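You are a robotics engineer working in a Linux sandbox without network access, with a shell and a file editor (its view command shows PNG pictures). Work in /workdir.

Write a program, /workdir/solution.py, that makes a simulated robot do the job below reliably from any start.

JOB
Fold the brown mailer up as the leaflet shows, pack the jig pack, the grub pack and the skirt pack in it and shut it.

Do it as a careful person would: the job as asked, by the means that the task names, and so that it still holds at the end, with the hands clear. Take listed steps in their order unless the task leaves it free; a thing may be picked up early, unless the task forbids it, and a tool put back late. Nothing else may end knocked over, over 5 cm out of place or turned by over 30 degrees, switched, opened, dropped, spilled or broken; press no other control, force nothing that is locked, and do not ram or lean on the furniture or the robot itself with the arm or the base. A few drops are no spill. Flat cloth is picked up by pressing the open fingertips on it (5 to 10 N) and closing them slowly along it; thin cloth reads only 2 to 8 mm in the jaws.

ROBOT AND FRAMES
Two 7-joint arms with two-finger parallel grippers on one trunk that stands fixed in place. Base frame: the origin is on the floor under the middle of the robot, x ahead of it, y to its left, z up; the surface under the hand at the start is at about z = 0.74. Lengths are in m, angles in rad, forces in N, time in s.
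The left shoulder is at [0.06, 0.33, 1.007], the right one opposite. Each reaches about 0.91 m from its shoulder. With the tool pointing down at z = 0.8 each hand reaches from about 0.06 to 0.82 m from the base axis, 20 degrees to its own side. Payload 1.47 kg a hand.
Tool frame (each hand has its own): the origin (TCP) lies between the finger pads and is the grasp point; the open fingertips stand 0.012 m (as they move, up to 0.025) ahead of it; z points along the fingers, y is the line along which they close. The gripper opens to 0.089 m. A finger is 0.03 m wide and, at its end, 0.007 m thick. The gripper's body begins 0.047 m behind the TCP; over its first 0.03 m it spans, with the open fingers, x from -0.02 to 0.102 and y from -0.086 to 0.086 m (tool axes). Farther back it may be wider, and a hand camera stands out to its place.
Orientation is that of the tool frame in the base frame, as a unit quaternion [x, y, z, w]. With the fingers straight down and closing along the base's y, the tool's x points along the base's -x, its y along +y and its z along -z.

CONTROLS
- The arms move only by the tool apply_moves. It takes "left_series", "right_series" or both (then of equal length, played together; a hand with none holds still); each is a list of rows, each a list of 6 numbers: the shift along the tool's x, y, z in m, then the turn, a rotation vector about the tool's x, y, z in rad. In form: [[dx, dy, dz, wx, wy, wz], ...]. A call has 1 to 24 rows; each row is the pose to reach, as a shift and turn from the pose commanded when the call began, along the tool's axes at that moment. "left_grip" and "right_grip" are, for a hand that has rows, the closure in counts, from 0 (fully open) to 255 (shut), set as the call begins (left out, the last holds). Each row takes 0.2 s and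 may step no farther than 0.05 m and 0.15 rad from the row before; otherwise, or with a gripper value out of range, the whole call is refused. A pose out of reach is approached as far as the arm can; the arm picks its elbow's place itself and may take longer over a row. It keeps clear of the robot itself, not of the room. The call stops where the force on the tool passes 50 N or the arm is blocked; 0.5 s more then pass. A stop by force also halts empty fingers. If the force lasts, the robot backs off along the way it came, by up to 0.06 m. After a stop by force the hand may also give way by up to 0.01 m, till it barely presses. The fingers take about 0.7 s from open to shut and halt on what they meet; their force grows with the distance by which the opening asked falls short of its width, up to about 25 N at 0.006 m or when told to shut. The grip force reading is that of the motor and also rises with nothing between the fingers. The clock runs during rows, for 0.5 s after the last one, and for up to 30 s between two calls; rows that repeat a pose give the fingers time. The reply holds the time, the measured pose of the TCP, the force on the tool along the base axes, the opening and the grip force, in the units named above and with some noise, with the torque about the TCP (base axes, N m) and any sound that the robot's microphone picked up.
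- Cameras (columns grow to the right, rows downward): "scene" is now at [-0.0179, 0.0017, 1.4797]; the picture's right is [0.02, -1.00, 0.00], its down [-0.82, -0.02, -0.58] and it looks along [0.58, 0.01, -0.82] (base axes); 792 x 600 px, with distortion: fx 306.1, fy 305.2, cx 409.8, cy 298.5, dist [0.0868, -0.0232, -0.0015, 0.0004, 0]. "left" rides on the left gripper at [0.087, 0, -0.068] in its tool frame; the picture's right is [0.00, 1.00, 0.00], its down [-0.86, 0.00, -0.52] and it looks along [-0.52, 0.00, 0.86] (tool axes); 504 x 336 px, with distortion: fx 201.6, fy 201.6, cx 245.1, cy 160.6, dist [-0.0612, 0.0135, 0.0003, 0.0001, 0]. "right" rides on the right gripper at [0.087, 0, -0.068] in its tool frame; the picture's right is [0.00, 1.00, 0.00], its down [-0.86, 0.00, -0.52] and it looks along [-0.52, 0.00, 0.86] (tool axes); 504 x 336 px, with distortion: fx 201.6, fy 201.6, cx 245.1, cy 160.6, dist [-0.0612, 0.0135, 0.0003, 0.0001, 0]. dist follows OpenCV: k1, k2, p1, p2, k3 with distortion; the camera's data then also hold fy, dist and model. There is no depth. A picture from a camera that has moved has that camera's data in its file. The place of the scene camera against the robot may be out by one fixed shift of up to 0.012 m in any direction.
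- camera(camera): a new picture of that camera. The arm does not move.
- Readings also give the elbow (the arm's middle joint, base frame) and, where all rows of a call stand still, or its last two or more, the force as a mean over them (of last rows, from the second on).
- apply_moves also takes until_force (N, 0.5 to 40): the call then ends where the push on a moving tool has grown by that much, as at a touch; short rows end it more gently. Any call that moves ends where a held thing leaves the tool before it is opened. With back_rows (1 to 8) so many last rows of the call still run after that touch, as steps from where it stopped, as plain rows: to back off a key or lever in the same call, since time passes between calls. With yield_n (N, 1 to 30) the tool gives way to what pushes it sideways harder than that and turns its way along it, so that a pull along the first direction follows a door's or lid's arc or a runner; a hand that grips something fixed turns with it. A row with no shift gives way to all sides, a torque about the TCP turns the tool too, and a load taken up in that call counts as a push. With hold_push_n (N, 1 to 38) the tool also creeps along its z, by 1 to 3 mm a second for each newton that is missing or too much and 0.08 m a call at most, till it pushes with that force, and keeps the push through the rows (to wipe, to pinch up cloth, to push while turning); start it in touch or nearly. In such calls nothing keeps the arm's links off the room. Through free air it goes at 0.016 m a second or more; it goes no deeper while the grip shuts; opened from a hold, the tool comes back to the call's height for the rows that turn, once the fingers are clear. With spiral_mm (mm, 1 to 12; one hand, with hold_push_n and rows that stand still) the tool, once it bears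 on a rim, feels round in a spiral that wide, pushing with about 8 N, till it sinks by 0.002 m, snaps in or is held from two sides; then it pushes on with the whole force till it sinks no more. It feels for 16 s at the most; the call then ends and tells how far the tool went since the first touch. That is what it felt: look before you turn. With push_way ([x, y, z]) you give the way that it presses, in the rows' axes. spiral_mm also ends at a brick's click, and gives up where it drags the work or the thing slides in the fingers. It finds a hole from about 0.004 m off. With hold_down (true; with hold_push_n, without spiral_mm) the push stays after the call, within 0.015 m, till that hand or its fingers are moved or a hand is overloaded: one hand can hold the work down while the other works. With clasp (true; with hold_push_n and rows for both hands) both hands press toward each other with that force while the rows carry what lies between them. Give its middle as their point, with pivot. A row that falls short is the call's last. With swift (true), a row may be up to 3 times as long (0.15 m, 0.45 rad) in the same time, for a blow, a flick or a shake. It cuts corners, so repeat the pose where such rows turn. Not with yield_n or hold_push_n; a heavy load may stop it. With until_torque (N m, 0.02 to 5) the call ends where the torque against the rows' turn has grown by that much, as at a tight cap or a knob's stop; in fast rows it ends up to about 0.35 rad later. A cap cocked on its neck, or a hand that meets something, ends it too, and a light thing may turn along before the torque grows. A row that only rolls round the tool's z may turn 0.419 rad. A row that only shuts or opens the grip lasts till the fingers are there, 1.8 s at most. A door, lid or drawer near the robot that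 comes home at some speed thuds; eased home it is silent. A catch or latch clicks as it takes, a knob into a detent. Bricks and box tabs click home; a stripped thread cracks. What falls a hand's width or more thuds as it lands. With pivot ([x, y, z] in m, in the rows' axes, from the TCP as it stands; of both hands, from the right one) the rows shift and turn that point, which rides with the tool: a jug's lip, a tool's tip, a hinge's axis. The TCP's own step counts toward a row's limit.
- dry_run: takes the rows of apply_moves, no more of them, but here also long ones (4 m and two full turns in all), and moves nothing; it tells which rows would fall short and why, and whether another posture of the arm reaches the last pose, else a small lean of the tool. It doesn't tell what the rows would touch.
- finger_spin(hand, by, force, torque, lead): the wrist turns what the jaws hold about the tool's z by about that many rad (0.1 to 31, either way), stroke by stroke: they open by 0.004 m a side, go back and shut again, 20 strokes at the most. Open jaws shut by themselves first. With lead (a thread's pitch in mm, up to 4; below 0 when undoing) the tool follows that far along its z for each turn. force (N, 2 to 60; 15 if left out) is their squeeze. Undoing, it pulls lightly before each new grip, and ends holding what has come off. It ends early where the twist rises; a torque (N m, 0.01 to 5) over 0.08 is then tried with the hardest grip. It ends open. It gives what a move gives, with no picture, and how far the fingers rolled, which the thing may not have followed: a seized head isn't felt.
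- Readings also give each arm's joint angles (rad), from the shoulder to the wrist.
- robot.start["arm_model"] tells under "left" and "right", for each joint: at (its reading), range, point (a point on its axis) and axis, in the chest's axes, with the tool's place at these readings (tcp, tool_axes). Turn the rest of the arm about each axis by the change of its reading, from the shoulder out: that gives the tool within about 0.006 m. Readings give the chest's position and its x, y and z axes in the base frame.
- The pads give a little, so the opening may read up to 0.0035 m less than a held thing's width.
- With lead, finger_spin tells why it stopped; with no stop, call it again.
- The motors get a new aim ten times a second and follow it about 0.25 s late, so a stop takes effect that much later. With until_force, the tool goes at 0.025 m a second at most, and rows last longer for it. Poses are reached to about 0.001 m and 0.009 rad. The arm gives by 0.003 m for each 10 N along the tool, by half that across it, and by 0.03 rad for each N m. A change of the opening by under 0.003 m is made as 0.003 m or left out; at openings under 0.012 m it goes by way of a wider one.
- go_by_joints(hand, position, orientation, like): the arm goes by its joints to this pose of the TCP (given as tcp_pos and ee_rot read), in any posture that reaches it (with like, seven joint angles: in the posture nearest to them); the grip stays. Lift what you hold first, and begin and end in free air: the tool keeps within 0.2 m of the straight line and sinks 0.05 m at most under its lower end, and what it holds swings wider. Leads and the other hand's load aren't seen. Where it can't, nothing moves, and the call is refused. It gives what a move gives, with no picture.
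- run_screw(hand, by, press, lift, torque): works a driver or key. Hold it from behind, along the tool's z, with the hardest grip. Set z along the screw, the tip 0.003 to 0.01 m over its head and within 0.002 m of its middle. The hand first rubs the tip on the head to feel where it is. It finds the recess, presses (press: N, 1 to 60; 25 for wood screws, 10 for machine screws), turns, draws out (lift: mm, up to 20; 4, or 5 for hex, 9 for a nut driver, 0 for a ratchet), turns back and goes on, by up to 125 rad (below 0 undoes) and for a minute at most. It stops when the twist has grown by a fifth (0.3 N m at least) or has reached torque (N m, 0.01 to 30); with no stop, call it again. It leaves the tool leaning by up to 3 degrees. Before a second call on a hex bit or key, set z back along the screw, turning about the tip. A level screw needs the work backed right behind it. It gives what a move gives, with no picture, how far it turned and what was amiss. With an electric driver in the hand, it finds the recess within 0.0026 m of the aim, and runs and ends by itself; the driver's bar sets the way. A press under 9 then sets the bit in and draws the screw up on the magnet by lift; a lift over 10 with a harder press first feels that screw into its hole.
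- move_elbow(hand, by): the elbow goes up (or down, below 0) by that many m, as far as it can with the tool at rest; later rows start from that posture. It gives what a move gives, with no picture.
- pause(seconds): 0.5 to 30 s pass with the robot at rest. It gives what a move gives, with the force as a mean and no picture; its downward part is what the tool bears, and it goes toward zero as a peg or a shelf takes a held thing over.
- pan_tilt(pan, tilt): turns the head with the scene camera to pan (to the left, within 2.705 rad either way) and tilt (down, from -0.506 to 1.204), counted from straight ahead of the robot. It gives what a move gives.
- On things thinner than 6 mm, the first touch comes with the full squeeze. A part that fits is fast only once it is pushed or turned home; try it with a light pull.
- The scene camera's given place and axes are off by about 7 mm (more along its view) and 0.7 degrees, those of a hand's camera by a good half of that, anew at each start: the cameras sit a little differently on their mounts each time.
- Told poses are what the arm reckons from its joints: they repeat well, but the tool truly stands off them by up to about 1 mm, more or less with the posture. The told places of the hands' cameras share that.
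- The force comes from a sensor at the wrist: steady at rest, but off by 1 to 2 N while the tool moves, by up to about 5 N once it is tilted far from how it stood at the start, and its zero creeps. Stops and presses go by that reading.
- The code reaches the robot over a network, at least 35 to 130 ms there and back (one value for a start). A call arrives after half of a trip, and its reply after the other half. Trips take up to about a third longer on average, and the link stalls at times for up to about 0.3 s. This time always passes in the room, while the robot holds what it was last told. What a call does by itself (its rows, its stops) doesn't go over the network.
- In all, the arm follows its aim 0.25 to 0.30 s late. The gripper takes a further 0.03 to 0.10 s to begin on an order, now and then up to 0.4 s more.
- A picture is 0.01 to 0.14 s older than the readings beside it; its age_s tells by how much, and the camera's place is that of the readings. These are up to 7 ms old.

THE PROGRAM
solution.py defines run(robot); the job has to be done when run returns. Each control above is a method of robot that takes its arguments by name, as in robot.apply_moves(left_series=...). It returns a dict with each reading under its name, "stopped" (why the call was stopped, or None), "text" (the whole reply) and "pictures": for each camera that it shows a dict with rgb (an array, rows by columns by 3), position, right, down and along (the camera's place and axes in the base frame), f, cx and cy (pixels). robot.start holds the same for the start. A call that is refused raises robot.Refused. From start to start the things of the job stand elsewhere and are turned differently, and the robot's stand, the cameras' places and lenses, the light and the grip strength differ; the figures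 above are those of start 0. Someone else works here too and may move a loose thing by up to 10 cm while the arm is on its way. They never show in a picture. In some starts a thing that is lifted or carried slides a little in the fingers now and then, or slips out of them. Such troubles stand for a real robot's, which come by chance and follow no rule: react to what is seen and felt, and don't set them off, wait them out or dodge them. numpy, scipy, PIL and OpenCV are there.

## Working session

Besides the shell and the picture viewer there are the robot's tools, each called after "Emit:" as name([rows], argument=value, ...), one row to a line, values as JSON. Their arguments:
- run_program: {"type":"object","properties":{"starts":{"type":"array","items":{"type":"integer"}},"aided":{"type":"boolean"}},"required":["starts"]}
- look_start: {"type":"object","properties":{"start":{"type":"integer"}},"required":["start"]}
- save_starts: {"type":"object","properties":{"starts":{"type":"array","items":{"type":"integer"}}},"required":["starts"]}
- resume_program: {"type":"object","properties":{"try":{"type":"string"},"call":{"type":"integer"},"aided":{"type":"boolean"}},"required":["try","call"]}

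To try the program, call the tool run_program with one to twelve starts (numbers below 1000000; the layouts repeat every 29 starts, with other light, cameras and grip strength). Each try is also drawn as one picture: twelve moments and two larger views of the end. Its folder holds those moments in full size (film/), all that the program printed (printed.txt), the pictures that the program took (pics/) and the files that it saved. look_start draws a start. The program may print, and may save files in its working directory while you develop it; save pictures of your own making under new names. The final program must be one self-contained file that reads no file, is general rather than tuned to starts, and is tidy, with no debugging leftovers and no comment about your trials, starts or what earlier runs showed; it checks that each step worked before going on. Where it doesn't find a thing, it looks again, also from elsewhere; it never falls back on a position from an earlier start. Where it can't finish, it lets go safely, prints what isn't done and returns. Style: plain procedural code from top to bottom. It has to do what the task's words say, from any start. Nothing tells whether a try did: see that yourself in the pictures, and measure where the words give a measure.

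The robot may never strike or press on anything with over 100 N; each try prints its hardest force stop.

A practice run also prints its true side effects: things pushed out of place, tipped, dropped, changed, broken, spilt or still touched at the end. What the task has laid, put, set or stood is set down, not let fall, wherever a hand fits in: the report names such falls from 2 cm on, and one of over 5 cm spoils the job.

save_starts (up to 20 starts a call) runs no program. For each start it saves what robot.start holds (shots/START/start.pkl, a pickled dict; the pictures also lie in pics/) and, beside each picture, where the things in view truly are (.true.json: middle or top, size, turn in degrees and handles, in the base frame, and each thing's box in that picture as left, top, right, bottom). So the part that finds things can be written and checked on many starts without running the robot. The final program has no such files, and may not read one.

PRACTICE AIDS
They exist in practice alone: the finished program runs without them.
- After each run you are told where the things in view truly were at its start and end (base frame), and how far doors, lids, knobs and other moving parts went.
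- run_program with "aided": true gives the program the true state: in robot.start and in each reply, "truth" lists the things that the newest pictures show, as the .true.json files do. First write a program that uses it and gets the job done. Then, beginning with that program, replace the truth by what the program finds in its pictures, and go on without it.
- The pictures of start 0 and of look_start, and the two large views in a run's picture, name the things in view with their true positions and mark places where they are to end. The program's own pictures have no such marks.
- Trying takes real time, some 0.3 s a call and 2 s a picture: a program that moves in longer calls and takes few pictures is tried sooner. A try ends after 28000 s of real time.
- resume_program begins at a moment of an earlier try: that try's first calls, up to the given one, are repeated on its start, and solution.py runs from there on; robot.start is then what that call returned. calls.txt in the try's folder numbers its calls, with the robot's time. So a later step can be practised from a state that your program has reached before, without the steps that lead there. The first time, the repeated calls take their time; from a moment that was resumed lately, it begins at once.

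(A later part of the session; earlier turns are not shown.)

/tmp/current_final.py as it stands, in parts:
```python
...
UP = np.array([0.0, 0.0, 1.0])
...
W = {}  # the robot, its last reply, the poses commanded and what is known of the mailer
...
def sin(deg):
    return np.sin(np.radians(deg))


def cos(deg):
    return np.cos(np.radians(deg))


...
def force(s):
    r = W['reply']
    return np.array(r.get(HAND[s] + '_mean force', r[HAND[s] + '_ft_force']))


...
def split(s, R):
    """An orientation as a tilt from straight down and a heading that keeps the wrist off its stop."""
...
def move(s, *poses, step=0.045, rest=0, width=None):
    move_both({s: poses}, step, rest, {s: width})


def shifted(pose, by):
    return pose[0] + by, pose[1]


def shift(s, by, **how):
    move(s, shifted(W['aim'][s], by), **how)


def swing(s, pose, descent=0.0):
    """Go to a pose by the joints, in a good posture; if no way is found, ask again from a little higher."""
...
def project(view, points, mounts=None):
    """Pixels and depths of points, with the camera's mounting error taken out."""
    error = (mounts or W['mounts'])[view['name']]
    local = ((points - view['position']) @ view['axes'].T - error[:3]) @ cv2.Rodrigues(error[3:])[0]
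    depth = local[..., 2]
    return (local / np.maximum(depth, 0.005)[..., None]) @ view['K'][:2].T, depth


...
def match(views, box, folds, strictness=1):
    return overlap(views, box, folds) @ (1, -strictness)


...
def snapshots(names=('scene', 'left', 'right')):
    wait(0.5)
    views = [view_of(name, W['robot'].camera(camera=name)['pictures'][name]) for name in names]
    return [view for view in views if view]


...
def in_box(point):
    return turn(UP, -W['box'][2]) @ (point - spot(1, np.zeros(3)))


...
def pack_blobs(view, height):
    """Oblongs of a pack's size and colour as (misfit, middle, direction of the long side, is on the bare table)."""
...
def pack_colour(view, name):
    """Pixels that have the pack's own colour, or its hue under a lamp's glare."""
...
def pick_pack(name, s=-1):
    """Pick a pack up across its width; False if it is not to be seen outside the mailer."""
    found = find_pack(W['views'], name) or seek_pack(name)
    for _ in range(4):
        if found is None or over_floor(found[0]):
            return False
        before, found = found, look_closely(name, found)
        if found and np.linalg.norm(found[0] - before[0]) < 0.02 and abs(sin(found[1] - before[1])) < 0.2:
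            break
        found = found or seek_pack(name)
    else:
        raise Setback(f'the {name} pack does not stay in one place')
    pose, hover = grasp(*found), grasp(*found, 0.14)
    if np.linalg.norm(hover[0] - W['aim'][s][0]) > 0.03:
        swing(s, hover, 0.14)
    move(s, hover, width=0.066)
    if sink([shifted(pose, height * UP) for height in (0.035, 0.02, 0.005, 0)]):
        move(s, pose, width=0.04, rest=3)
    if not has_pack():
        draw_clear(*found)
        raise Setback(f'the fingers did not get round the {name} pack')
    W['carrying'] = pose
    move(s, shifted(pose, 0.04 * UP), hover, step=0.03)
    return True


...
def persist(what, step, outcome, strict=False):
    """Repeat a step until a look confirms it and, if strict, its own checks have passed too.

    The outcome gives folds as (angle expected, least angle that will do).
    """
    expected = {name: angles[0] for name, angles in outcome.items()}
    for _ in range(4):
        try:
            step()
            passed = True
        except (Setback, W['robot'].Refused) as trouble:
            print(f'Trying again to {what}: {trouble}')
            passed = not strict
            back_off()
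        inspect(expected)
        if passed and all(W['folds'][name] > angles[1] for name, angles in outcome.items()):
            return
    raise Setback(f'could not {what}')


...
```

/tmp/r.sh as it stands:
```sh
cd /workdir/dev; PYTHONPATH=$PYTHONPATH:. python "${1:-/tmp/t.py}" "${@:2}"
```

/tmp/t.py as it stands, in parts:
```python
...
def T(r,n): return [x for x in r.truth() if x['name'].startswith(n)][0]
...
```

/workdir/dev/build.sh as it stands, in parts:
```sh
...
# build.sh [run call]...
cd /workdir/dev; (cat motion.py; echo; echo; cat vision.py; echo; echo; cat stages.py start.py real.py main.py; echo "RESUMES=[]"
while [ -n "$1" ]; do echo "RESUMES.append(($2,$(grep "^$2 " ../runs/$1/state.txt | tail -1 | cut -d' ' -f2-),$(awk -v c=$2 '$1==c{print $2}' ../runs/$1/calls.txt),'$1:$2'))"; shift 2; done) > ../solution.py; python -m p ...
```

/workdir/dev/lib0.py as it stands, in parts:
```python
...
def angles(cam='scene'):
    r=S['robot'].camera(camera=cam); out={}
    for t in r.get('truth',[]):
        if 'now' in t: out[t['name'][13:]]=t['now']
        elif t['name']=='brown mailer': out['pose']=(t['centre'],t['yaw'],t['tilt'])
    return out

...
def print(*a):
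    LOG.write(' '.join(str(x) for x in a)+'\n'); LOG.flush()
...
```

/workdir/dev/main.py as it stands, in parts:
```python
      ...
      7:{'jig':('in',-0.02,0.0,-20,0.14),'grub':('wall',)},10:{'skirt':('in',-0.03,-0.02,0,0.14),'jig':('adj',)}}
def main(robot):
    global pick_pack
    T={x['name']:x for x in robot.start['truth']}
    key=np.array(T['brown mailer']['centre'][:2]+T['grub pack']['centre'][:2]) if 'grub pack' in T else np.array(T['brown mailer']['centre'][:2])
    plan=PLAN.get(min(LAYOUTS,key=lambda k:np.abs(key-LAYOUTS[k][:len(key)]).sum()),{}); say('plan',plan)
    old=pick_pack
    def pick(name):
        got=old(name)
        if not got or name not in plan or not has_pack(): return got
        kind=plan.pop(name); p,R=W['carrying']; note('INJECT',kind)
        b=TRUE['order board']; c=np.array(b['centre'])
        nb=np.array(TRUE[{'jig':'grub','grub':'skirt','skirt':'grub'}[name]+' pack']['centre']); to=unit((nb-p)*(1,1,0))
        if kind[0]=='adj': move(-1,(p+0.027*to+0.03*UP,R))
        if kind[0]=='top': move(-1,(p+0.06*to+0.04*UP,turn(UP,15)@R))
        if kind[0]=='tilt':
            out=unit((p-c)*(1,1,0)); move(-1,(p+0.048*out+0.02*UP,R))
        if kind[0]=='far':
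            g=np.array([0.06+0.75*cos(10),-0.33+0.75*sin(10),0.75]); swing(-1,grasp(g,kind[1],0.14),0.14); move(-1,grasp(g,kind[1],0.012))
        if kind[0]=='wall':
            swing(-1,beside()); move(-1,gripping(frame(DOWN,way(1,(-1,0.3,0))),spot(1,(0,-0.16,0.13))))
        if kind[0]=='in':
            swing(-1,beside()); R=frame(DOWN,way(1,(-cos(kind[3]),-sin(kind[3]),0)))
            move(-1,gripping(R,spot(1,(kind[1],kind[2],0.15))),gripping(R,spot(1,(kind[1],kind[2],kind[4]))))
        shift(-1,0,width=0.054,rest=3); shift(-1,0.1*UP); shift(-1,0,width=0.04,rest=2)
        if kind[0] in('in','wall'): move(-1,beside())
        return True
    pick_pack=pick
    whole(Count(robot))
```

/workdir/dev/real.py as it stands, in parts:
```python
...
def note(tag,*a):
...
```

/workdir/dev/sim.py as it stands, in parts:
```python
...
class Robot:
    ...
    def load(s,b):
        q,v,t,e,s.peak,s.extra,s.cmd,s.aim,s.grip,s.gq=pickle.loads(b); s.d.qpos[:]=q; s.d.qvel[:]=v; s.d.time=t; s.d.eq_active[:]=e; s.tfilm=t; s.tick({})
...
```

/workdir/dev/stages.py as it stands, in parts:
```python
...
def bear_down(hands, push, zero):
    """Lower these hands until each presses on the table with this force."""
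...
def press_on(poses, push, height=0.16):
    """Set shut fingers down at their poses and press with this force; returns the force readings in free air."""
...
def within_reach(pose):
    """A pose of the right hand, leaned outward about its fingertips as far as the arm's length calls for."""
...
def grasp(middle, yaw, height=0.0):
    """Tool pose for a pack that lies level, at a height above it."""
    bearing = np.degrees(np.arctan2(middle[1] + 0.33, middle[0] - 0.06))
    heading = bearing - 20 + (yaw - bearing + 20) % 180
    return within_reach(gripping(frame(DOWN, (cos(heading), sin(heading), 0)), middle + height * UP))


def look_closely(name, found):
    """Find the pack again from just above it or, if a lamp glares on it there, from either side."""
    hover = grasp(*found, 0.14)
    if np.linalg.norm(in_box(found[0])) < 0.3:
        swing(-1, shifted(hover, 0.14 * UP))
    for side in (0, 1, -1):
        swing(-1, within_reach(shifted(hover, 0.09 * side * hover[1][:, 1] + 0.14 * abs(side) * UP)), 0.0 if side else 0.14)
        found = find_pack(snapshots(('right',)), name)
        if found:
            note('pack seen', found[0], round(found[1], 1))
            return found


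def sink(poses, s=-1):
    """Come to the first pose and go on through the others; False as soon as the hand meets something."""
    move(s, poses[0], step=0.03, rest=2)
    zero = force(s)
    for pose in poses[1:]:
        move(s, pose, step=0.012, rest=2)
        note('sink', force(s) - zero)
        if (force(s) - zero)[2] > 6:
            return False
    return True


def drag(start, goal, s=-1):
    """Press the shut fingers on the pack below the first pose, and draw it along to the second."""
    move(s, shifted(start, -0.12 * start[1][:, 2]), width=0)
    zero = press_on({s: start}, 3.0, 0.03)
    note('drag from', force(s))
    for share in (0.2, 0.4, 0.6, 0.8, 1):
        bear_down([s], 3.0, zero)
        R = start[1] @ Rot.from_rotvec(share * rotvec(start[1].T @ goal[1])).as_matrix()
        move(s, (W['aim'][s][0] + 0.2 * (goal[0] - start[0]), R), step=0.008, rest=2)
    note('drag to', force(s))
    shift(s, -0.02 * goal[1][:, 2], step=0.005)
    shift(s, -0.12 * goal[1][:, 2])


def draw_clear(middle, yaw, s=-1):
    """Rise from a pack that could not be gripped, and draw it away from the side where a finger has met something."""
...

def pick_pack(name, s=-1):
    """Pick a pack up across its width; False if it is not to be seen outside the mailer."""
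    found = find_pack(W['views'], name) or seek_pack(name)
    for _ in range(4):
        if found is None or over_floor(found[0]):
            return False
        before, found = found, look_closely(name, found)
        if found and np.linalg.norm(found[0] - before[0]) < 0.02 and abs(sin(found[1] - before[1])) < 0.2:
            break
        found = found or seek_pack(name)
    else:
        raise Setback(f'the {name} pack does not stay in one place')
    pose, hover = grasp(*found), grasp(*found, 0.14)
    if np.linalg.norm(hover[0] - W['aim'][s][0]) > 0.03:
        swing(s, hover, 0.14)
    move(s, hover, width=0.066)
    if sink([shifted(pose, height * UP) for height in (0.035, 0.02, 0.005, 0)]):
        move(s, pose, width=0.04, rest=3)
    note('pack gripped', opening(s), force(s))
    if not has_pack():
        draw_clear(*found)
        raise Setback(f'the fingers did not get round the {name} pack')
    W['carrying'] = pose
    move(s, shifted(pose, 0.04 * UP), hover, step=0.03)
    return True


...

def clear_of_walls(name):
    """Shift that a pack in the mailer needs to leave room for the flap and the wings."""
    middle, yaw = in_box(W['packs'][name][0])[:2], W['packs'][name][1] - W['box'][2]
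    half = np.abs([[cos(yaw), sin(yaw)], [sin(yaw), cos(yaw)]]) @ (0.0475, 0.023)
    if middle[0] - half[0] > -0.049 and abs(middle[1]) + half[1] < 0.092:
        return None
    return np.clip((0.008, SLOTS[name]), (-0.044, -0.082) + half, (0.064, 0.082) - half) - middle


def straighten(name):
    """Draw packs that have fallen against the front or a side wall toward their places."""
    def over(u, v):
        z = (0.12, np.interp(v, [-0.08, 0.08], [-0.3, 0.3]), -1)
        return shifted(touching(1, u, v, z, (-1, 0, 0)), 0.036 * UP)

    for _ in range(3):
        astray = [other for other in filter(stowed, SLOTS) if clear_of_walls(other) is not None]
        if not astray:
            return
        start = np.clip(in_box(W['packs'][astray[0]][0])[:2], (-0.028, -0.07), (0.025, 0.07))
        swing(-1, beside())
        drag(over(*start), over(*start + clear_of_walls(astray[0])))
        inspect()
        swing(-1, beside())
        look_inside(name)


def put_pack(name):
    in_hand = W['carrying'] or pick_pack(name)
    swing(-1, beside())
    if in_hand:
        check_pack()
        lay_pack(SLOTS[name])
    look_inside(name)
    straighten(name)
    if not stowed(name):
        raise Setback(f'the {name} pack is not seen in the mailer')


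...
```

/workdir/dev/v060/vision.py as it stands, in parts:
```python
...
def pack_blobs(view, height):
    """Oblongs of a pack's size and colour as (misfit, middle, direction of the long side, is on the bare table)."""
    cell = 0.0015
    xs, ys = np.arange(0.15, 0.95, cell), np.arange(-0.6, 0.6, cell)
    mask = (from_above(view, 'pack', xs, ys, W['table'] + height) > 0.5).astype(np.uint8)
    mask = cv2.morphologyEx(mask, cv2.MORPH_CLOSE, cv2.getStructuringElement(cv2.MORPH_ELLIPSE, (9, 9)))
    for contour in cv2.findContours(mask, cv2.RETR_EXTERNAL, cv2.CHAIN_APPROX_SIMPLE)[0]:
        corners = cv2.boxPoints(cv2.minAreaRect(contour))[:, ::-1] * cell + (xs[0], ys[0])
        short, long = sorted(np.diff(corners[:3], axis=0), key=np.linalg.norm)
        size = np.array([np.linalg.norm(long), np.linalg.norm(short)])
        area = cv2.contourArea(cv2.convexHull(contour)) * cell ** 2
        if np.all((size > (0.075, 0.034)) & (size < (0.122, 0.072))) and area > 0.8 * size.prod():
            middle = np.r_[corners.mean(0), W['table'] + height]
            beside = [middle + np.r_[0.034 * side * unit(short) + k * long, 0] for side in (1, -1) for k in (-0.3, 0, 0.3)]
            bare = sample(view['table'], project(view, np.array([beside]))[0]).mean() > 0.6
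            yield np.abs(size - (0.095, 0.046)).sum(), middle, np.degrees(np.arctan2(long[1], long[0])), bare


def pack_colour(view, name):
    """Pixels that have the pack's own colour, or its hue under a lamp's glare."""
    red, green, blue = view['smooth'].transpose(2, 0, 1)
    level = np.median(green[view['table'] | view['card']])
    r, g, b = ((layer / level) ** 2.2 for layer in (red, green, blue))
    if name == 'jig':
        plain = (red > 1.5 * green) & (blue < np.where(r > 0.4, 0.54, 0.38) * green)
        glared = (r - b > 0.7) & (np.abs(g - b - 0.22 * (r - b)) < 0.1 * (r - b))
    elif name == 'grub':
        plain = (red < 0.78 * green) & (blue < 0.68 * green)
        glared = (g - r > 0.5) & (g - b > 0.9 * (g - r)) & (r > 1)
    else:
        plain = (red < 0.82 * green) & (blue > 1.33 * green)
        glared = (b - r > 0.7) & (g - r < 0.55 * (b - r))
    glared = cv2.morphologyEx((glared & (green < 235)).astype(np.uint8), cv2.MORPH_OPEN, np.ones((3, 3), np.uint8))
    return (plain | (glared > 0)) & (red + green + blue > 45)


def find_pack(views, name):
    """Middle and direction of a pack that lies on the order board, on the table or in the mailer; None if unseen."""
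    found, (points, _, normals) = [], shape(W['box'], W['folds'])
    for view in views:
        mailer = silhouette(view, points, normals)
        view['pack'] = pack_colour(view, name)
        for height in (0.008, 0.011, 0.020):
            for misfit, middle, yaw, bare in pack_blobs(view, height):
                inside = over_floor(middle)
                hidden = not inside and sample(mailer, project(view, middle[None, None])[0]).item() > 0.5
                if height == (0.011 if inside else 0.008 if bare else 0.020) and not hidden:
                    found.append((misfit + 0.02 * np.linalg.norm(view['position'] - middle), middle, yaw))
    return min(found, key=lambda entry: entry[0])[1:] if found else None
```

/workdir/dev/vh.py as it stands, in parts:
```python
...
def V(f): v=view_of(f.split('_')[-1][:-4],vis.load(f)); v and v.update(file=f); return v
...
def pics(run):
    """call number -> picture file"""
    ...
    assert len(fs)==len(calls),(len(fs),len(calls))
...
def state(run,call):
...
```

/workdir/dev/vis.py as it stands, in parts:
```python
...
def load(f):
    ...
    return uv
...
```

View /tmp/s.png

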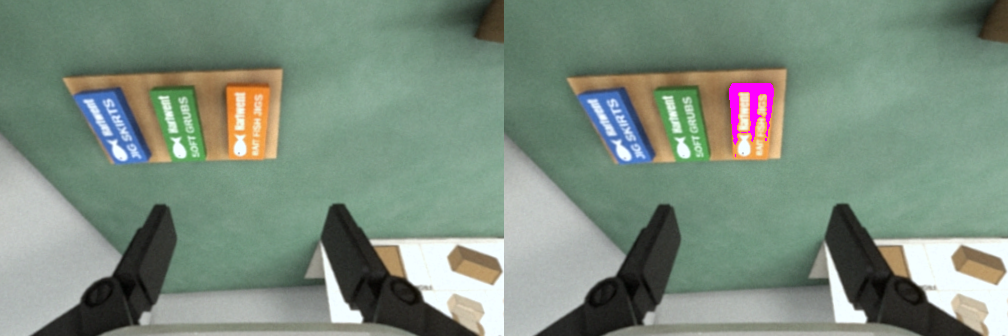

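```bash
cd /workdir/dev; cat > /tmp/a.py <<'E'
from vh import *
import glob,re,pickle
run='064_start62'
P=pics(run); state(run,328)
v=V(P[328])
print(W['tint'])
for r in range(88,162,6): print(r,[v['smooth'][r,c].round().astype(int).tolist() for c in (222,228,232,248,264,274)])
print(np.median(v['smooth'][...,1][v['table']|v['card']]))
data=[]
for d in sorted(glob.glob('/workdir/runs/05[3-9]*')+glob.glob('/workdir/runs/06*')):
    run=d.split('/')[-1]
    if not os.path.exists(d+'/log.txt') or not os.path.exists(d+'/state.txt'): continue
    try: P=pics(run)
    except Exception as e: print(run,'skip',e); continue
    L=open(d+'/log.txt').read().splitlines(); pos={}; names=['jig','grub','skirt']; k=0
    if any('resumed' in l for l in L): continue
    for i,l in enumerate(L):
        for m in re.finditer(r'(jig|gru|ski)\(([-\d.,]+)\)',l): pos[m.group(1)]=eval(m.group(2))
        if ' DONE pack the' in l and 'NOT' not in l: k+=1
        if 'pack seen' in l and k<3:
            c=int(l.split('#')[1].split()[0])
            if c in P: data.append((run,c,P[c],names[k],pos.get(names[k][:3])))
print(len(data),sum(d[4] is not None for d in data)); pickle.dump(data,open('/tmp/close.pkl','wb'))
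E
/tmp/r.sh /tmp/a.py; ls ../runs | tail -50 | tr '\n' ' '
```

```text
{'left': array([1.0717, 1.    , 0.9498]), 'right': array([1.0414, 1.    , 0.9403]), 'scene': array([1.0149, 1.    , 0.9677])}
88 [[125, 98, 66], [212, 125, 50], [222, 126, 44], [221, 126, 43], [216, 125, 49], [176, 141, 103]]
94 [[102, 80, 51], [221, 128, 43], [234, 136, 47], [236, 134, 42], [240, 142, 55], [179, 146, 106]]
100 [[106, 87, 61], [217, 127, 47], [231, 130, 37], [239, 137, 43], [240, 140, 53], [189, 156, 115]]
106 [[118, 97, 71], [210, 123, 48], [235, 134, 43], [240, 136, 43], [242, 144, 53], [205, 171, 128]]
112 [[130, 106, 77], [212, 127, 56], [240, 138, 46], [245, 144, 50], [244, 150, 58], [213, 178, 132]]
118 [[138, 111, 83], [213, 131, 59], [245, 151, 55], [245, 154, 58], [245, 159, 67], [219, 181, 137]]
124 [[142, 117, 84], [210, 135, 64], [243, 155, 58], [245, 157, 63], [244, 160, 71], [227, 190, 142]]
130 [[146, 120, 86], [206, 134, 66], [245, 157, 64], [243, 156, 59], [241, 161, 75], [234, 195, 146]]
136 [[153, 125, 92], [198, 133, 70], [242, 161, 66], [245, 162, 68], [238, 160, 80], [235, 197, 146]]
142 [[160, 130, 94], [193, 132, 73], [243, 160, 69], [245, 164, 72], [232, 162, 87], [232, 195, 144]]
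148 [[172, 144, 100], [195, 135, 76], [239, 173, 102], [241, 168, 87], [228, 161, 94], [237, 199, 149]]
154 [[198, 165, 115], [209, 150, 90], [240, 163, 76], [243, 164, 74], [228, 169, 104], [236, 204, 155]]
160 [[150, 151, 119], [149, 151, 118], [155, 147, 111], [151, 143, 109], [138, 149, 121], [131, 152, 130]]
145.97794
053_start2 skip (0, 89)
054_start0 skip (18, 94)
055_start0 skip (71, 147)
057_start1 skip (7, 133)
150 150
056_start6 056_start7 056_start9 057_start1 058_start0 058_start11 058_start13 058_start14 058_start15 058_start16 058_start18 058_start5 058_start8 058_start9 059_start18 059_start31 059_start33 059_start35 059_start36 059_start39 059_start40 059_start43 059_start46 059_start47 059_start48 059_start9 060_start20 060_start21 060_start22 060_start23 060_start24 060_start25 060_start26 060_start27 060_start28 060_start30 060_start32 060_start34 064_start37 064_start41 064_start53 064_start54 064_start59 064_start60 064_start61 064_start62 064_start63 064_start64 064_start65 064_start68 
```

```bash
cd /workdir/dev; cat > /tmp/b.py <<'E'
from vh import *
import pickle,re
from multiprocessing import Pool
data=pickle.load(open('/tmp/close.pkl','rb'))
def truths(run,call):
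    pos={}
    for l in open(f'/workdir/runs/{run}/log.txt'):
        m=re.match(r'\s*[\d.]+ #(\d+)',l)
        if m and int(m.group(1))>call: break
        for m in re.finditer(r'(jig|gru|ski)\(([-\d.,]+)\)',l): pos[m.group(1)]=eval(m.group(2))
    return pos
def one(d):
    run,c,f,name,_=d; state(run,c); v=V(f); pos=truths(run,c); out=[]
    for n in('jig','grub','skirt'):
        t=pos.get(n[:3])
        if not t or t[2]<0.7 or abs(t[2]-0.76)>0.002 or t[4]>2: continue
        px=project(v,np.array([t[:3]])+np.array([[a*0.05*cos(t[3])-b*0.025*sin(t[3]),a*0.05*sin(t[3])+b*0.025*cos(t[3]),0] for a in(1,-1) for b in (1,-1)]))[0]
        if px.min()<3 or px[:,0].max()>500 or px[:,1].max()>200: continue
        v['pack']=pack_colour(v,n); B=sorted(pack_blobs(v,0.02),key=lambda b:b[0])
        if not B: out.append((run,c,n,n==name,9,9,9,9)); continue
        e=B[0][1][:2]-t[:2]; al=np.array([cos(t[3]),sin(t[3])])
        out.append((run,c,n,n==name,round(1000*B[0][0],1),round(1000*e@al,1),round(1000*np.cross(al,e),1),round((B[0][2]-t[3]+90)%180-90,1)))
    return out
with Pool(4) as p: R=sum(p.map(one,data),[])
for n in('jig','grub','skirt'):
    for own in(True,False):
        A=np.array([r[4:] for r in R if r[2]==n and r[3]==own and r[4]!=9 or 0 ]).reshape(-1,4)
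        if len(A): print(n,own,len(A),'missed',sum(r[2]==n and r[3]==own and r[4:]==(9,9,9,9) for r in R),'50/90/max',np.percentile(np.abs(A),[50,90,100],axis=0).T.round(1).tolist())
for r in R:
    if r[4]>11 or abs(r[5])>4.5 or abs(r[6])>4: print([x if not isinstance(x,np.generic) else x.item() for x in r])
E
/tmp/r.sh /tmp/b.py 2>&1 | grep -v Deprec | grep -v "out.append"
```

```text
jig True 48 missed 0 50/90/max [[9.8, 11.2, 21.2], [0.7, 1.9, 11.6], [0.8, 2.1, 2.4], [0.4, 0.7, 2.3]]
grub True 43 missed 0 50/90/max [[7.3, 8.1, 8.5], [2.3, 3.3, 3.9], [0.9, 1.8, 3.2], [0.3, 0.7, 0.8]]
grub False 52 missed 1 50/90/max [[8.8, 9.9, 26.3], [2.3, 3.4, 4.3], [1.1, 2.2, 2.8], [0.3, 0.7, 0.8]]
skirt True 41 missed 0 50/90/max [[6.5, 7.5, 8.2], [2.2, 2.9, 3.6], [0.7, 1.3, 2.4], [0.3, 0.6, 1.2]]
skirt False 98 missed 1 50/90/max [[11.2, 14.3, 32.8], [2.5, 3.6, 8.1], [1.9, 3.8, 4.9], [0.4, 1.0, 2.0]]
['056_start1', 300, 'skirt', False, 11.5, 3.0, 4.3, 0.1]
['056_start10', 298, 'skirt', False, 12.9, -4.0, 3.7, 0.0]
['056_start10', 317, 'skirt', False, 12.5, -4.0, 3.9, 0.0]
['056_start12', 301, 'skirt', False, 14.8, 0.4, 2.1, 0.2]
['056_start14', 329, 'skirt', False, 12.9, 2.3, 3.9, 0.3]
['056_start17', 300, 'skirt', False, 13.2, 2.2, 3.5, 0.9]
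['056_start19', 300, 'skirt', False, 13.7, -3.4, 1.7, 0.3]
['056_start2', 361, 'skirt', False, 13.5, -1.0, 4.0, 0.7]
['056_start3', 299, 'skirt', False, 12.3, -4.1, 1.1, 0.6]
['056_start4', 318, 'skirt', False, 15.6, -3.0, 0.6, 1.0]
['056_start4', 337, 'skirt', False, 16.6, -2.5, 0.6, 0.9]
['056_start6', 326, 'skirt', False, 9, 9, 9, 9]
['056_start7', 300, 'skirt', False, 13.0, -2.6, 2.9, -1.9]
['058_start0', 377, 'skirt', False, 11.2, 3.3, 4.6, -0.3]
['058_start11', 349, 'skirt', False, 12.4, 1.3, 3.4, 0.9]
['058_start13', 374, 'skirt', False, 13.2, 2.9, 3.6, 0.2]
['058_start14', 336, 'skirt', False, 12.0, 2.4, 3.9, 0.3]
['058_start16', 314, 'skirt', False, 12.1, 2.6, 4.1, -0.1]
['058_start5', 314, 'skirt', False, 12.8, -3.3, 2.2, -1.0]
['058_start9', 333, 'skirt', False, 12.2, 3.2, 0.4, -0.3]
['058_start9', 379, 'skirt', False, 11.5, 2.9, -0.0, -0.3]
['059_start18', 329, 'skirt', False, 11.3, -3.0, 1.5, -0.2]
['059_start31', 354, 'skirt', False, 12.5, -1.5, 0.7, 0.3]
['059_start31', 372, 'skirt', False, 14.6, -1.2, 0.7, 1.3]
['059_start33', 330, 'skirt', False, 14.3, -2.7, 1.3, 0.2]
['059_start35', 347, 'skirt', False, 13.3, -2.4, 1.5, 0.0]
['059_start39', 311, 'skirt', False, 12.6, -3.1, -0.4, 0.6]
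['059_start40', 346, 'skirt', False, 12.6, 1.4, 2.1, 0.4]
['059_start43', 334, 'skirt', False, 13.6, 3.1, 2.8, 0.5]
['059_start46', 316, 'skirt', False, 12.2, 1.9, 2.8, 0.7]
['059_start47', 331, 'skirt', False, 12.2, -1.7, 2.2, 0.6]
['059_start48', 315, 'skirt', False, 23.3, 8.1, 3.9, -0.9]
['059_start9', 333, 'skirt', False, 12.3, 3.6, 0.9, -0.7]
['064_start37', 331, 'skirt', False, 11.3, -1.4, 1.2, -1.4]
['064_start37', 356, 'jig', True, 13.6, 0.7, 0.1, -0.4]
['064_start37', 399, 'skirt', False, 14.0, -1.4, 0.5, -1.4]
['064_start41', 314, 'jig', True, 12.4, 1.4, 0.4, -0.6]
['064_start41', 314, 'skirt', False, 17.6, 3.4, 1.4, 0.8]
['064_start41', 339, 'grub', False, 9, 9, 9, 9]
['064_start41', 339, 'skirt', False, 11.4, 2.9, 1.1, -0.4]
['064_start41', 378, 'skirt', False, 12.8, 3.0, 1.1, 0.3]
['064_start41', 428, 'skirt', False, 15.2, 2.5, 1.4, 0.5]
['064_start41', 431, 'skirt', False, 12.0, 2.7, 1.2, 0.2]
['064_start53', 340, 'skirt', False, 14.2, 1.8, 2.8, 0.7]
['064_start54', 327, 'skirt', False, 12.0, -1.9, 3.5, -1.0]
['064_start59', 335, 'grub', False, 26.3, -1.5, 2.1, 0.4]
['064_start59', 335, 'skirt', False, 32.8, 1.4, 0.3, -1.7]
['064_start60', 366, 'skirt', False, 12.4, -4.0, 3.6, -0.3]
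['064_start61', 339, 'skirt', False, 12.0, -3.1, 2.1, -0.0]
['064_start62', 328, 'jig', True, 21.2, 11.6, -0.8, 2.3]
['064_start62', 328, 'skirt', False, 14.1, -3.1, -0.1, 0.9]
['064_start63', 311, 'jig', True, 11.1, -1.6, -1.0, -0.3]
['064_start63', 311, 'skirt', False, 13.6, -3.3, 4.9, -1.0]
['064_start64', 330, 'skirt', False, 14.3, -3.6, 1.9, 0.0]
['064_start65', 313, 'skirt', False, 8.4, -6.3, 2.8, 0.3]
['064_start68', 311, 'jig', True, 11.3, -0.6, -0.6, -0.4]
['064_start68', 311, 'skirt', False, 14.4, -2.2, 2.0, -0.8]
['064_start68', 336, 'jig', True, 12.4, 0.0, 0.3, -0.4]
['064_start68', 336, 'skirt', False, 11.5, -2.1, 1.7, -0.8]
['064_start68', 379, 'skirt', False, 14.3, -2.4, 1.3, 0.0]
```

```bash
cd /workdir/dev; mkdir -p v064; cp motion.py vision.py stages.py start.py v064/
python - <<'E'
import re
v=open('vision.py').read()
v=v.replace("plain = (red > 1.5 * green) & (blue < np.where(r > 0.4, 0.54, 0.38) * green)","plain = (red > np.where(r > 1.5, 1.3, 1.5) * green) & (blue < np.where(r > 0.4, 0.54, 0.38) * green)")
v=v.replace("yield np.abs(size - (0.095, 0.046)).sum(), middle","yield np.abs(size - (0.1, 0.05)).sum(), middle")
v=v.replace("def find_pack(views, name):","def find_pack(views, name, tolerance=np.inf):")
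v=v.replace("if height == (0.011 if inside else 0.008 if bare else 0.020) and not hidden:","if height == (0.011 if inside else 0.008 if bare else 0.020) and not hidden and misfit < tolerance:")
open('vision.py','w').write(v)
E
/tmp/r.sh /tmp/b.py 2>&1 | grep -v Deprec | grep -v "out.append" | grep -v "False, [0-9]*\.[0-9]"
```

```text
jig True 49 missed 0 50/90/max [[1.9, 3.4, 4.6], [0.7, 1.9, 2.9], [0.8, 2.1, 2.6], [0.4, 0.7, 1.5]]
grub True 43 missed 0 50/90/max [[3.2, 4.6, 5.5], [2.3, 3.3, 3.9], [0.9, 1.8, 3.2], [0.3, 0.7, 0.8]]
grub False 53 missed 1 50/90/max [[2.4, 3.3, 17.3], [2.3, 3.4, 4.3], [1.1, 2.2, 2.8], [0.3, 0.7, 0.8]]
skirt True 41 missed 0 50/90/max [[3.1, 4.2, 4.8], [2.2, 2.9, 3.6], [0.7, 1.3, 2.4], [0.3, 0.6, 1.2]]
skirt False 99 missed 1 50/90/max [[3.0, 6.3, 24.3], [2.5, 3.6, 8.1], [1.9, 3.8, 4.9], [0.4, 1.0, 2.0]]
['056_start6', 326, 'skirt', False, 9, 9, 9, 9]
['064_start41', 339, 'grub', False, 9, 9, 9, 9]
```

```bash
cd /workdir/dev; python - <<'E'
s=open('stages.py').read()
a=s.index('def drag(start'); b=s.index('def pick_pack')
s=s[:a]+'''def draw_clear(name, middle, yaw, s=-1):
    """Take a pack away from the side where a finger has met something: push it off that, or drag it by its top."""
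    blocked = np.array(W['reply']['right_ft_torque'])
    move(s, W['aim'][s], width=0.066, rest=2)
    move(s, grasp(middle, yaw, 0.009), rest=2)
    across = np.array([-sin(yaw), cos(yaw), 0])
    away = across * np.copysign(1, across @ np.cross(blocked - W['reply']['right_ft_torque'], UP))
    note('draw clear', blocked - W['reply']['right_ft_torque'], away)
    shift(s, 0.05 * away, step=0.006, rest=2)
    note('pushed off', force(s))
    move(s, grasp(middle + 0.04 * away, yaw, 0.06))
    found = look_closely(name, (middle, yaw))
    if found and np.linalg.norm(found[0] - middle) < 0.01:
        zero = press_on({s: grasp(middle, yaw, 0.026)}, 3.0, 0.05)
        for _ in range(5):
            bear_down([s], 3.0, zero)
            shift(s, 0.008 * away, rest=2)
        note('dragged', force(s))
        shift(s, 0.02 * UP, step=0.005)


'''+s[b:]
s=s.replace("draw_clear(*found)","draw_clear(name, *found)")
a=s.index('def clear_of_walls'); b=s.index('def put_pack')
s=s[:a]+s[b:]
s=s.replace("    straighten(name)\n","")
old=s[s.index("    hover = grasp(*found, 0.14)\n    if np.linalg.norm(in_box"):s.index("def sink(")]
new='''    hover, views = grasp(*found, 0.14), []
    if np.linalg.norm(in_box(found[0])) < 0.3:
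        swing(-1, shifted(hover, 0.14 * UP))
    for side in (0, 1, -1):
        swing(-1, within_reach(shifted(hover, 0.09 * side * hover[1][:, 1] + 0.14 * abs(side) * UP)), 0.0 if side else 0.14)
        views += snapshots(('right',))
        note('pack seen', find_pack(views, name))
        if find_pack(views, name, 0.009):
            break
    return find_pack(views, name)


'''
s=s.replace(old,new)
open('stages.py','w').write(s)
E
sed -n '/^def look_closely/,/^def sink/p' stages.py; nproc; for c in adj top tilt edge; do (timeout 550 /tmp/r.sh /tmp/t.py $c > /tmp/o_$c.txt 2>&1 &) ; done; sleep 100; for c in adj top tilt edge; do grep -v "fit \|unmoved\| seen \[\|sink" /tmp/o_$c.txt | cut -c1-220; done
```

```text
def look_closely(name, found):
    """Find the pack again from just above it or, if a lamp glares on it there, from either side."""
    hover, views = grasp(*found, 0.14), []
    if np.linalg.norm(in_box(found[0])) < 0.3:
        swing(-1, shifted(hover, 0.14 * UP))
    for side in (0, 1, -1):
        swing(-1, within_reach(shifted(hover, 0.09 * side * hover[1][:, 1] + 0.14 * abs(side) * UP)), 0.0 if side else 0.14)
        views += snapshots(('right',))
        note('pack seen', find_pack(views, name))
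        if find_pack(views, name, 0.009):
            break
    return find_pack(views, name)


def sink(poses, s=-1):
2
===== adj
492.3 draw clear [ 0.4 -0.1  0. ] [-0.6 -0.8  0. ]  || grub|R tip 6N
519.3 dragged [0.8 1.  3.3]  || jig|R tip 1N
Trying again to pack: the fingers did not get round the jig pack
520.9 TROUBLE the fingers did not get round the jig pack  || jig|R tip 1N
536.2 NOT DONE pack  || 
539.3 pack seen (array([ 0.397 , -0.3358,  0.76  ]), np.float64(142.81528691507))  ||  IK:right elbow-0.34 IK:swing elbow-0.339
547.3 pack gripped 0.0456 [0.02 0.03 0.  ]  || jig|R tip 6N
553.9 pack over 0.0456 [-0.   0.  -0.2]  || jig|R tip 5N IK:right elbow-0.33 IK:right elbow-0.34 IK:swing elbow-0.336
567.3 packs {'jig': ([0.008, 0.059, 0.011], 0), 'grub': None, 'skirt': ([0.052, -0.355, 0.02], 138)}  || jig|R tip 2N
581.8 DONE pack  || 
[('bro', [0.002, -0.0, 0.002], -90.5, 0.0), ('jig', [0.006, 0.058, 0.011], -0.6, 0.0), ('gru', [-0.002, -0.414, 0.02], -42.0, 0.0), ('ski', [0.051, -0.354, 0.02], -42.0, 0.0), ('ord', [-0.002, -0.414, 0.006], -42.0, 0.0)
===== top
489.5 pack seen (array([ 0.439, -0.281,  0.76 ]), np.float64(157.79650176780137))  ||  IK:right j7
501.1 draw clear [ 0.4 -0.   0. ] [-0.4 -0.9  0. ]  || grub|R tip 6N
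503.9 pushed off [0. 0. 0.]  || jig|R tip 0N
Trying again to pack: the fingers did not get round the jig pack
508.0 TROUBLE the fingers did not get round the jig pack  || 
523.3 NOT DONE pack  || 
535.4 draw clear [ 0.4 -0.1  0. ] [-0.5 -0.9  0. ]  || grub|R tip 4N
562.4 dragged [0.6 1.1 3.3]  || jig|R tip 1N
Trying again to pack: the fingers did not get round the jig pack
564.0 TROUBLE the fingers did not get round the jig pack  || jig|R tip 1N
579.5 NOT DONE pack  || 
582.6 pack seen (array([ 0.3981, -0.3442,  0.76  ]), np.float64(151.55707771666226))  ||  IK:right elbow-0.33 IK:swing elbow-0.337
590.6 pack gripped 0.0456 [ 0.03 -0.02  0.12]  || jig|R tip 7N
597.2 pack over 0.0456 [-0.   0.  -0.2]  || jig|R tip 5N IK:right elbow-0.33 IK:swing elbow-0.331
610.6 packs {'jig': ([0.008, 0.059, 0.011], 0), 'grub': None, 'skirt': ([0.052, -0.354, 0.02], 138)}  || jig|R tip 2N
625.1 DONE pack  || 
[('bro', [0.002, -0.0, 0.002], -90.5, 0.0), ('jig', [0.006, 0.058, 0.011], -0.7, 0.0), ('gru', [-0.002, -0.414, 0.02], -42.0, 0.0), ('ski', [0.051, -0.354, 0.02], -42.0, 0.0), ('ord', [-0.002, -0.414, 0.006], -42.0, 0.0)
===== tilt
492.3 draw clear [ 0.3  0.2 -0. ] [ 0.8 -0.6 -0. ]  || grub|R tip 6N
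527.7 dragged [0. 0. 0.]  || jig|R tip 3N
Trying again to pack: the fingers did not get round the jig pack
529.3 TROUBLE the fingers did not get round the jig pack  || 
542.0 NOT DONE pack  || 
554.1 draw clear [ 0.3  0.2 -0. ] [ 0.8 -0.6 -0. ]  || grub|R tip 10N
589.5 dragged [-0.9  0.8  3.1]  || jig|R tip 3N
Trying again to pack: the fingers did not get round the jig pack
591.1 TROUBLE the fingers did not get round the jig pack  || jig|R tip 1N
603.6 NOT DONE pack  || 
614.7 pack gripped 0.0456 [0.02 0.   0.05]  || jig|R tip 6N
621.3 pack over 0.0456 [-0.   0.  -0.2]  || jig|R tip 5N
634.7 packs {'jig': ([0.007, 0.059, 0.011], 0), 'grub': None, 'skirt': ([0.052, -0.355, 0.02], 138)}  || jig|R tip 2N
649.2 DONE pack  || 
[('bro', [0.002, -0.0, 0.002], -90.5, 0.0), ('jig', [0.006, 0.058, 0.011], 179.3, 0.0), ('gru', [-0.004, -0.411, 0.02], -44.2, 0.0), ('ski', [0.051, -0.354, 0.02], -42.0, 0.0), ('ord', [-0.002, -0.414, 0.006], -42.0, 0.0
===== edge
491.3 pack gripped 0.04 [ 0.4 -0.2  2. ]  || grub|R rib 8N
493.7 draw clear [ 0.05   0.033 -0.005] [ 0.7 -0.7 -0. ]  || grub|R rib 4N, grub|R tip 0N
527.9 dragged [-0.8  0.8  3. ]  || jig|R tip 1N
Trying again to pack: the fingers did not get round the jig pack
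529.5 TROUBLE the fingers did not get round the jig pack  || jig|R tip 1N
542.0 NOT DONE pack  || 
553.1 pack gripped 0.0456 [-0.   -0.04  0.08]  || jig|R tip 7N
559.7 pack over 0.0456 [-0.   0.  -0.2]  || jig|R tip 5N
573.1 packs {'jig': ([0.009, 0.059, 0.011], 180), 'grub': None, 'skirt': ([0.052, -0.354, 0.02], 138)}  || jig|R tip 2N
587.6 DONE pack  || 
[('bro', [0.002, -0.0, 0.002], -90.5, 0.0), ('jig', [0.007, 0.057, 0.011], 179.3, 0.0), ('gru', [-0.003, -0.414, 0.02], -41.3, 0.0), ('ski', [0.051, -0.354, 0.02], -42.0, 0.0), ('ord', [-0.002, -0.414, 0.006], -42.0, 0.0
```

```bash
cd /workdir/dev; python - <<'E'
s=open('stages.py').read()
old="""    expected = {name: angles[0] for name, angles in outcome.items()}
    for _ in range(4):"""
assert old in s
s=s.replace(old,old.replace('range(4)','range(5)'))
open('stages.py','w').write(s)
m=open('main.py').read()
a=m.index('PLAN='); b=m.index('def main')
m=m[:a]+"PLAN={12:{'jig':('top',)},13:{'grub':('top',)},14:{'jig':('adj',),'skirt':('tilt',)},15:{'grub':('adj',),'skirt':('far',60)}}\n"+m[b:]
m=m.replace("g=np.array([0.06+0.75*cos(10),-0.33+0.75*sin(10),0.75])","g=np.array([0.06+0.68*cos(10),-0.33+0.68*sin(10),0.75])")
open('main.py','w').write(m)
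E
sed -i 's/^TRIES=4/TRIES=5/' real.py; python final.py; cp ../solution.py /tmp/current_final.py; ./build.sh
```

```text
unused globals {'run'}
1445 lines; longest 140 over 140: []
```

Emit:
run_program(starts=[70,71,72,73,74,75,76,77,78,79,80,81], aided=true)

```text
start 70: the program ran to its end; ended at 987 s after 644 calls; force stops 0; side effects: none; picture: runs/065_start70/film.png
truly, at the start (base frame, m): brown mailer middle [0.526, 0.17, 0.741], turned -90.0 degrees; jig pack middle [0.523, -0.196, 0.76], turned -145.0 degrees; brown mailer inside top [0.53, 0.17, 0.743], turned -90.0 degrees; grub pack middle [0.572, -0.259, 0.76], turned -142.0 degrees; skirt pack middle [0.621, -0.322, 0.76], turned -139.0 degrees; brown mailer front wall middle [0.423, 0.17, 0.741], turned to 0.0 degrees (shut 90.0, open 0.0); brown mailer right front ear middle [0.424, 0.035, 0.741], turned to -0.0 degrees (shut 90.0, open 0.0); order board middle [0.572, -0.259, 0.746], turned -142.0 degrees; brown mailer right inner wall middle [0.526, -0.054, 0.741], turned to 0.0 degrees (shut 90.0, open 0.0); brown mailer right outer wall middle [0.526, 0.025, 0.741], turned to 0.0 degrees (shut 90.0, open 0.0); brown mailer left front ear middle [0.424, 0.305, 0.741], turned to -0.0 degrees (shut 90.0, open 0.0); brown mailer right wall top middle [0.526, -0.015, 0.741], turned to 0.0 degrees (shut 90.0, open 0.0); brown mailer left outer wall middle [0.526, 0.315, 0.741], turned to 0.0 degrees (shut 90.0, open 0.0); brown mailer back wall middle [0.629, 0.17, 0.741], turned to -0.0 degrees (shut 90.0, open 0.0); brown mailer right back ear middle [0.628, 0.035, 0.741], turned to 0.0 degrees (shut 90.0, open 0.0); brown mailer left wall top middle [0.526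, 0.355, 0.741], turned to 0.0 degrees (shut 90.0, open 0.0)
truly, at the end (base frame, m): brown mailer right wall top middle [0.477, 0.045, 0.815], turned to 83.9 degrees (shut 90.0, open 0.0); brown mailer left wall top middle [0.485, 0.255, 0.815], turned to 85.0 degrees (shut 90.0, open 0.0); brown mailer right lid wing middle [0.478, 0.052, 0.784], turned to 89.2 degrees (shut 90.0, open 0.0); brown mailer right outer wall middle [0.477, 0.041, 0.778], turned to 89.7 degrees (shut 90.0, open 0.0); brown mailer right inner wall middle [0.477, 0.048, 0.779], turned to 95.5 degrees (shut 90.0, open 0.0); brown mailer left lid wing middle [0.486, 0.247, 0.784], turned to 89.2 degrees (shut 90.0, open 0.0); brown mailer left outer wall middle [0.485, 0.258, 0.778], turned to 89.6 degrees (shut 90.0, open 0.0); brown mailer left inner wall middle [0.485, 0.251, 0.779], turned to 94.4 degrees (shut 90.0, open 0.0); brown mailer lid middle [0.481, 0.15, 0.812], turned to 91.4 degrees (shut 90.0, open 0.0); brown mailer back wall middle [0.547, 0.147, 0.778], turned to 91.0 degrees (shut 90.0, open 0.0); brown mailer front wall middle [0.414, 0.152, 0.778], turned to 89.5 degrees (shut 90.0, open 0.0); order board middle [0.572, -0.259, 0.746], turned -142.0 degrees
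truly, parts that move: brown mailer front wall turns from 90 (shut) to 0 (open) degrees: 0 at the start, 0 to 143.1 on the way, 89.5 at the end; brown mailer right front ear turns from 90 (shut) to 0 (open) degrees: -0 at the start, -18 to 161.7 on the way, 89.6 at the end; brown mailer right inner wall turns from 90 (shut) to 0 (open) degrees: 0 at the start, -0.3 to 109.4 on the way, 95.5 at the end; brown mailer right outer wall turns from 90 (shut) to 0 (open) degrees: 0 at the start, -2.2 to 90.3 on the way, 89.7 at the end; brown mailer left front ear turns from 90 (shut) to 0 (open) degrees: -0 at the start, -18 to 160.8 on the way, 89.6 at the end; brown mailer right wall top turns from 90 (shut) to 0 (open) degrees: 0 at the start, -0.5 to 99 on the way, 83.9 at the end; brown mailer left outer wall turns from 90 (shut) to 0 (open) degrees: 0 at the start, 0 to 90.3 on the way, 89.6 at the end; brown mailer back wall turns from 90 (shut) to 0 (open) degrees: -0 at the start, -0 to 140.3 on the way, 91 at the end
Trying again to pack the jig pack: no pack is between the fingers
Trying again to pack the jig pack: the fingers did not get round the jig pack
Trying again to pack the jig pack: the fingers did not get round the jig pack
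The mailer is folded, packed and shut.

start 71: the program ran to its end; ended at 967 s after 665 calls; force stops 0; side effects: none; picture: runs/065_start71/film.png
truly, at the start (base frame, m): brown mailer middle [0.476, 0.12, 0.741], turned -90.0 degrees; jig pack middle [0.424, -0.22, 0.76], turned -162.0 degrees; brown mailer inside top [0.48, 0.12, 0.743], turned -90.0 degrees; grub pack middle [0.452, -0.294, 0.76], turned -159.0 degrees; skirt pack middle [0.481, -0.369, 0.76], turned -156.0 degrees; order board middle [0.452, -0.294, 0.746], turned -159.0 degrees; brown mailer front wall middle [0.373, 0.12, 0.741], turned to 0.0 degrees (shut 90.0, open 0.0); brown mailer right outer wall middle [0.476, -0.025, 0.741], turned to 0.0 degrees (shut 90.0, open 0.0); brown mailer right front ear middle [0.374, -0.015, 0.741], turned to -0.0 degrees (shut 90.0, open 0.0); brown mailer back wall middle [0.579, 0.12, 0.741], turned to -0.0 degrees (shut 90.0, open 0.0); brown mailer right wall top middle [0.476, -0.065, 0.741], turned to 0.0 degrees (shut 90.0, open 0.0); brown mailer right back ear middle [0.578, -0.015, 0.741], turned to 0.0 degrees (shut 90.0, open 0.0); brown mailer right inner wall middle [0.476, -0.104, 0.741], turned to 0.0 degrees (shut 90.0, open 0.0); brown mailer left outer wall middle [0.476, 0.265, 0.741], turned to 0.0 degrees (shut 90.0, open 0.0); brown mailer left front ear middle [0.374, 0.255, 0.741], turned to -0.0 degrees (shut 90.0, open 0.0); brown mailer left back ear middle [0.578, 0.255, 0.741], turned to 0.0 degrees (shut 90.0, open 0.0)
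truly, at the end (base frame, m): brown mailer right wall top middle [0.472, 0.045, 0.815], turned to 83.0 degrees (shut 90.0, open 0.0); brown mailer left wall top middle [0.48, 0.256, 0.815], turned to 83.7 degrees (shut 90.0, open 0.0); brown mailer right lid wing middle [0.473, 0.053, 0.785], turned to 89.2 degrees (shut 90.0, open 0.0); brown mailer right outer wall middle [0.472, 0.042, 0.778], turned to 89.7 degrees (shut 90.0, open 0.0); brown mailer right inner wall middle [0.472, 0.049, 0.779], turned to 96.4 degrees (shut 90.0, open 0.0); brown mailer left lid wing middle [0.48, 0.248, 0.785], turned to 89.2 degrees (shut 90.0, open 0.0); brown mailer left outer wall middle [0.48, 0.259, 0.778], turned to 89.7 degrees (shut 90.0, open 0.0); brown mailer left inner wall middle [0.479, 0.252, 0.779], turned to 95.7 degrees (shut 90.0, open 0.0); brown mailer lid middle [0.476, 0.151, 0.812], turned to 90.9 degrees (shut 90.0, open 0.0); brown mailer back wall middle [0.542, 0.148, 0.778], turned to 91.0 degrees (shut 90.0, open 0.0); brown mailer front wall middle [0.409, 0.153, 0.778], turned to 89.5 degrees (shut 90.0, open 0.0); order board middle [0.453, -0.294, 0.746], turned -159.0 degrees; blue t-shirt middle [0.704, 0.637, 0.77], its own corners (two of the hem, then the upper outer ends) [[0.738, 0.75, 0.743], [0.646, 0.642, 0.742], [0.661, 0.628, 0.754], [0.779, 0.676, 0.741]], the middle of its top edge [0.675, 0.574, 0.745], 19% lying open
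truly, parts that move: brown mailer front wall turns from 90 (shut) to 0 (open) degrees: 0 at the start, 0 to 142.7 on the way, 89.5 at the end; brown mailer right outer wall turns from 90 (shut) to 0 (open) degrees: 0 at the start, -2.2 to 90.3 on the way, 89.7 at the end; brown mailer right front ear turns from 90 (shut) to 0 (open) degrees: -0 at the start, -16.7 to 165 on the way, 89.6 at the end; brown mailer back wall turns from 90 (shut) to 0 (open) degrees: -0 at the start, -0 to 141 on the way, 91 at the end; brown mailer right wall top turns from 90 (shut) to 0 (open) degrees: 0 at the start, -0.4 to 98.2 on the way, 83 at the end; brown mailer right back ear turns from 90 (shut) to 0 (open) degrees: 0 at the start, -10.5 to 154.3 on the way, 89.6 at the end; brown mailer right inner wall turns from 90 (shut) to 0 (open) degrees: 0 at the start, -0.2 to 109.5 on the way, 96.4 at the end; brown mailer left outer wall turns from 90 (shut) to 0 (open) degrees: 0 at the start, 0 to 90.1 on the way, 89.7 at the end
Trying again to pack the grub pack: no pack is between the fingers
Trying again to pack the grub pack: the fingers did not get round the grub pack
Trying again to pack the grub pack: the fingers did not get round the grub pack
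The mailer is folded, packed and shut.

start 72: the program ran to its end; ended at 907 s after 595 calls; force stops 0; side effects: none; picture: runs/065_start72/film.png
truly, at the start (base frame, m): brown mailer middle [0.602, 0.224, 0.741], turned -144.0 degrees; jig pack middle [0.507, -0.274, 0.76], turned -84.0 degrees; brown mailer inside top [0.604, 0.221, 0.743], turned -144.0 degrees; grub pack middle [0.585, -0.261, 0.76], turned -81.0 degrees; skirt pack middle [0.664, -0.248, 0.76], turned -77.0 degrees; brown mailer right wall top middle [0.451, 0.117, 0.741], turned to 0.0 degrees (shut 90.0, open 0.0); brown mailer right outer wall middle [0.484, 0.14, 0.741], turned to 0.0 degrees (shut 90.0, open 0.0); brown mailer right inner wall middle [0.419, 0.094, 0.741], turned to 0.0 degrees (shut 90.0, open 0.0); brown mailer right front ear middle [0.433, 0.229, 0.741], turned to -0.0 degrees (shut 90.0, open 0.0); brown mailer right back ear middle [0.551, 0.063, 0.741], turned to 0.0 degrees (shut 90.0, open 0.0); brown mailer front wall middle [0.542, 0.308, 0.741], turned to 0.0 degrees (shut 90.0, open 0.0); brown mailer back wall middle [0.662, 0.14, 0.741], turned to -0.0 degrees (shut 90.0, open 0.0); brown mailer right lid wing middle [0.62, -0.015, 0.741], turned to 0.0 degrees (shut 90.0, open 0.0); order board middle [0.585, -0.261, 0.746], turned -81.0 degrees; brown mailer lid middle [0.721, 0.058, 0.741], turned to 0.0 degrees (shut 90.0, open 0.0); brown mailer left front ear middle [0.653, 0.385, 0.741], turned to -0.0 degrees (shut 90.0, open 0.0)
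truly, at the end (base frame, m): brown mailer middle [0.459, 0.15, 0.741], turned -90.0 degrees; jig pack middle [0.467, 0.208, 0.751], turned 1.0 degrees; brown mailer inside top [0.463, 0.15, 0.743], turned -90.0 degrees; grub pack middle [0.468, 0.092, 0.751], turned 0.0 degrees; skirt pack middle [0.753, -0.219, 0.748], turned -80.0 degrees; brown mailer left lid wing middle [0.524, 0.275, 0.88], turned to 0.2 degrees (shut 90.0, open 0.0); brown mailer tuck flap middle [0.524, 0.15, 0.977], turned to 0.1 degrees (shut 90.0, open 0.0); order board middle [0.585, -0.261, 0.746], turned -81.0 degrees; brown mailer left wall top middle [0.458, 0.255, 0.815], turned to 83.2 degrees (shut 90.0, open 0.0); brown mailer lid middle [0.525, 0.15, 0.879], turned to 0.2 degrees (shut 90.0, open 0.0); brown mailer left outer wall middle [0.458, 0.258, 0.778], turned to 89.7 degrees (shut 90.0, open 0.0); brown mailer left inner wall middle [0.458, 0.251, 0.779], turned to 96.2 degrees (shut 90.0, open 0.0); brown mailer right lid wing middle [0.525, 0.026, 0.88], turned to 1.0 degrees (shut 90.0, open 0.0); brown mailer back wall middle [0.525, 0.15, 0.778], turned to 90.2 degrees (shut 90.0, open 0.0); leaflet middle [0.997, 0.048, 0.873], turned -92.0 degrees; brown mailer front wall middle [0.392, 0.15, 0.778], turned to 90.1 degrees (shut 90.0, open 0.0)
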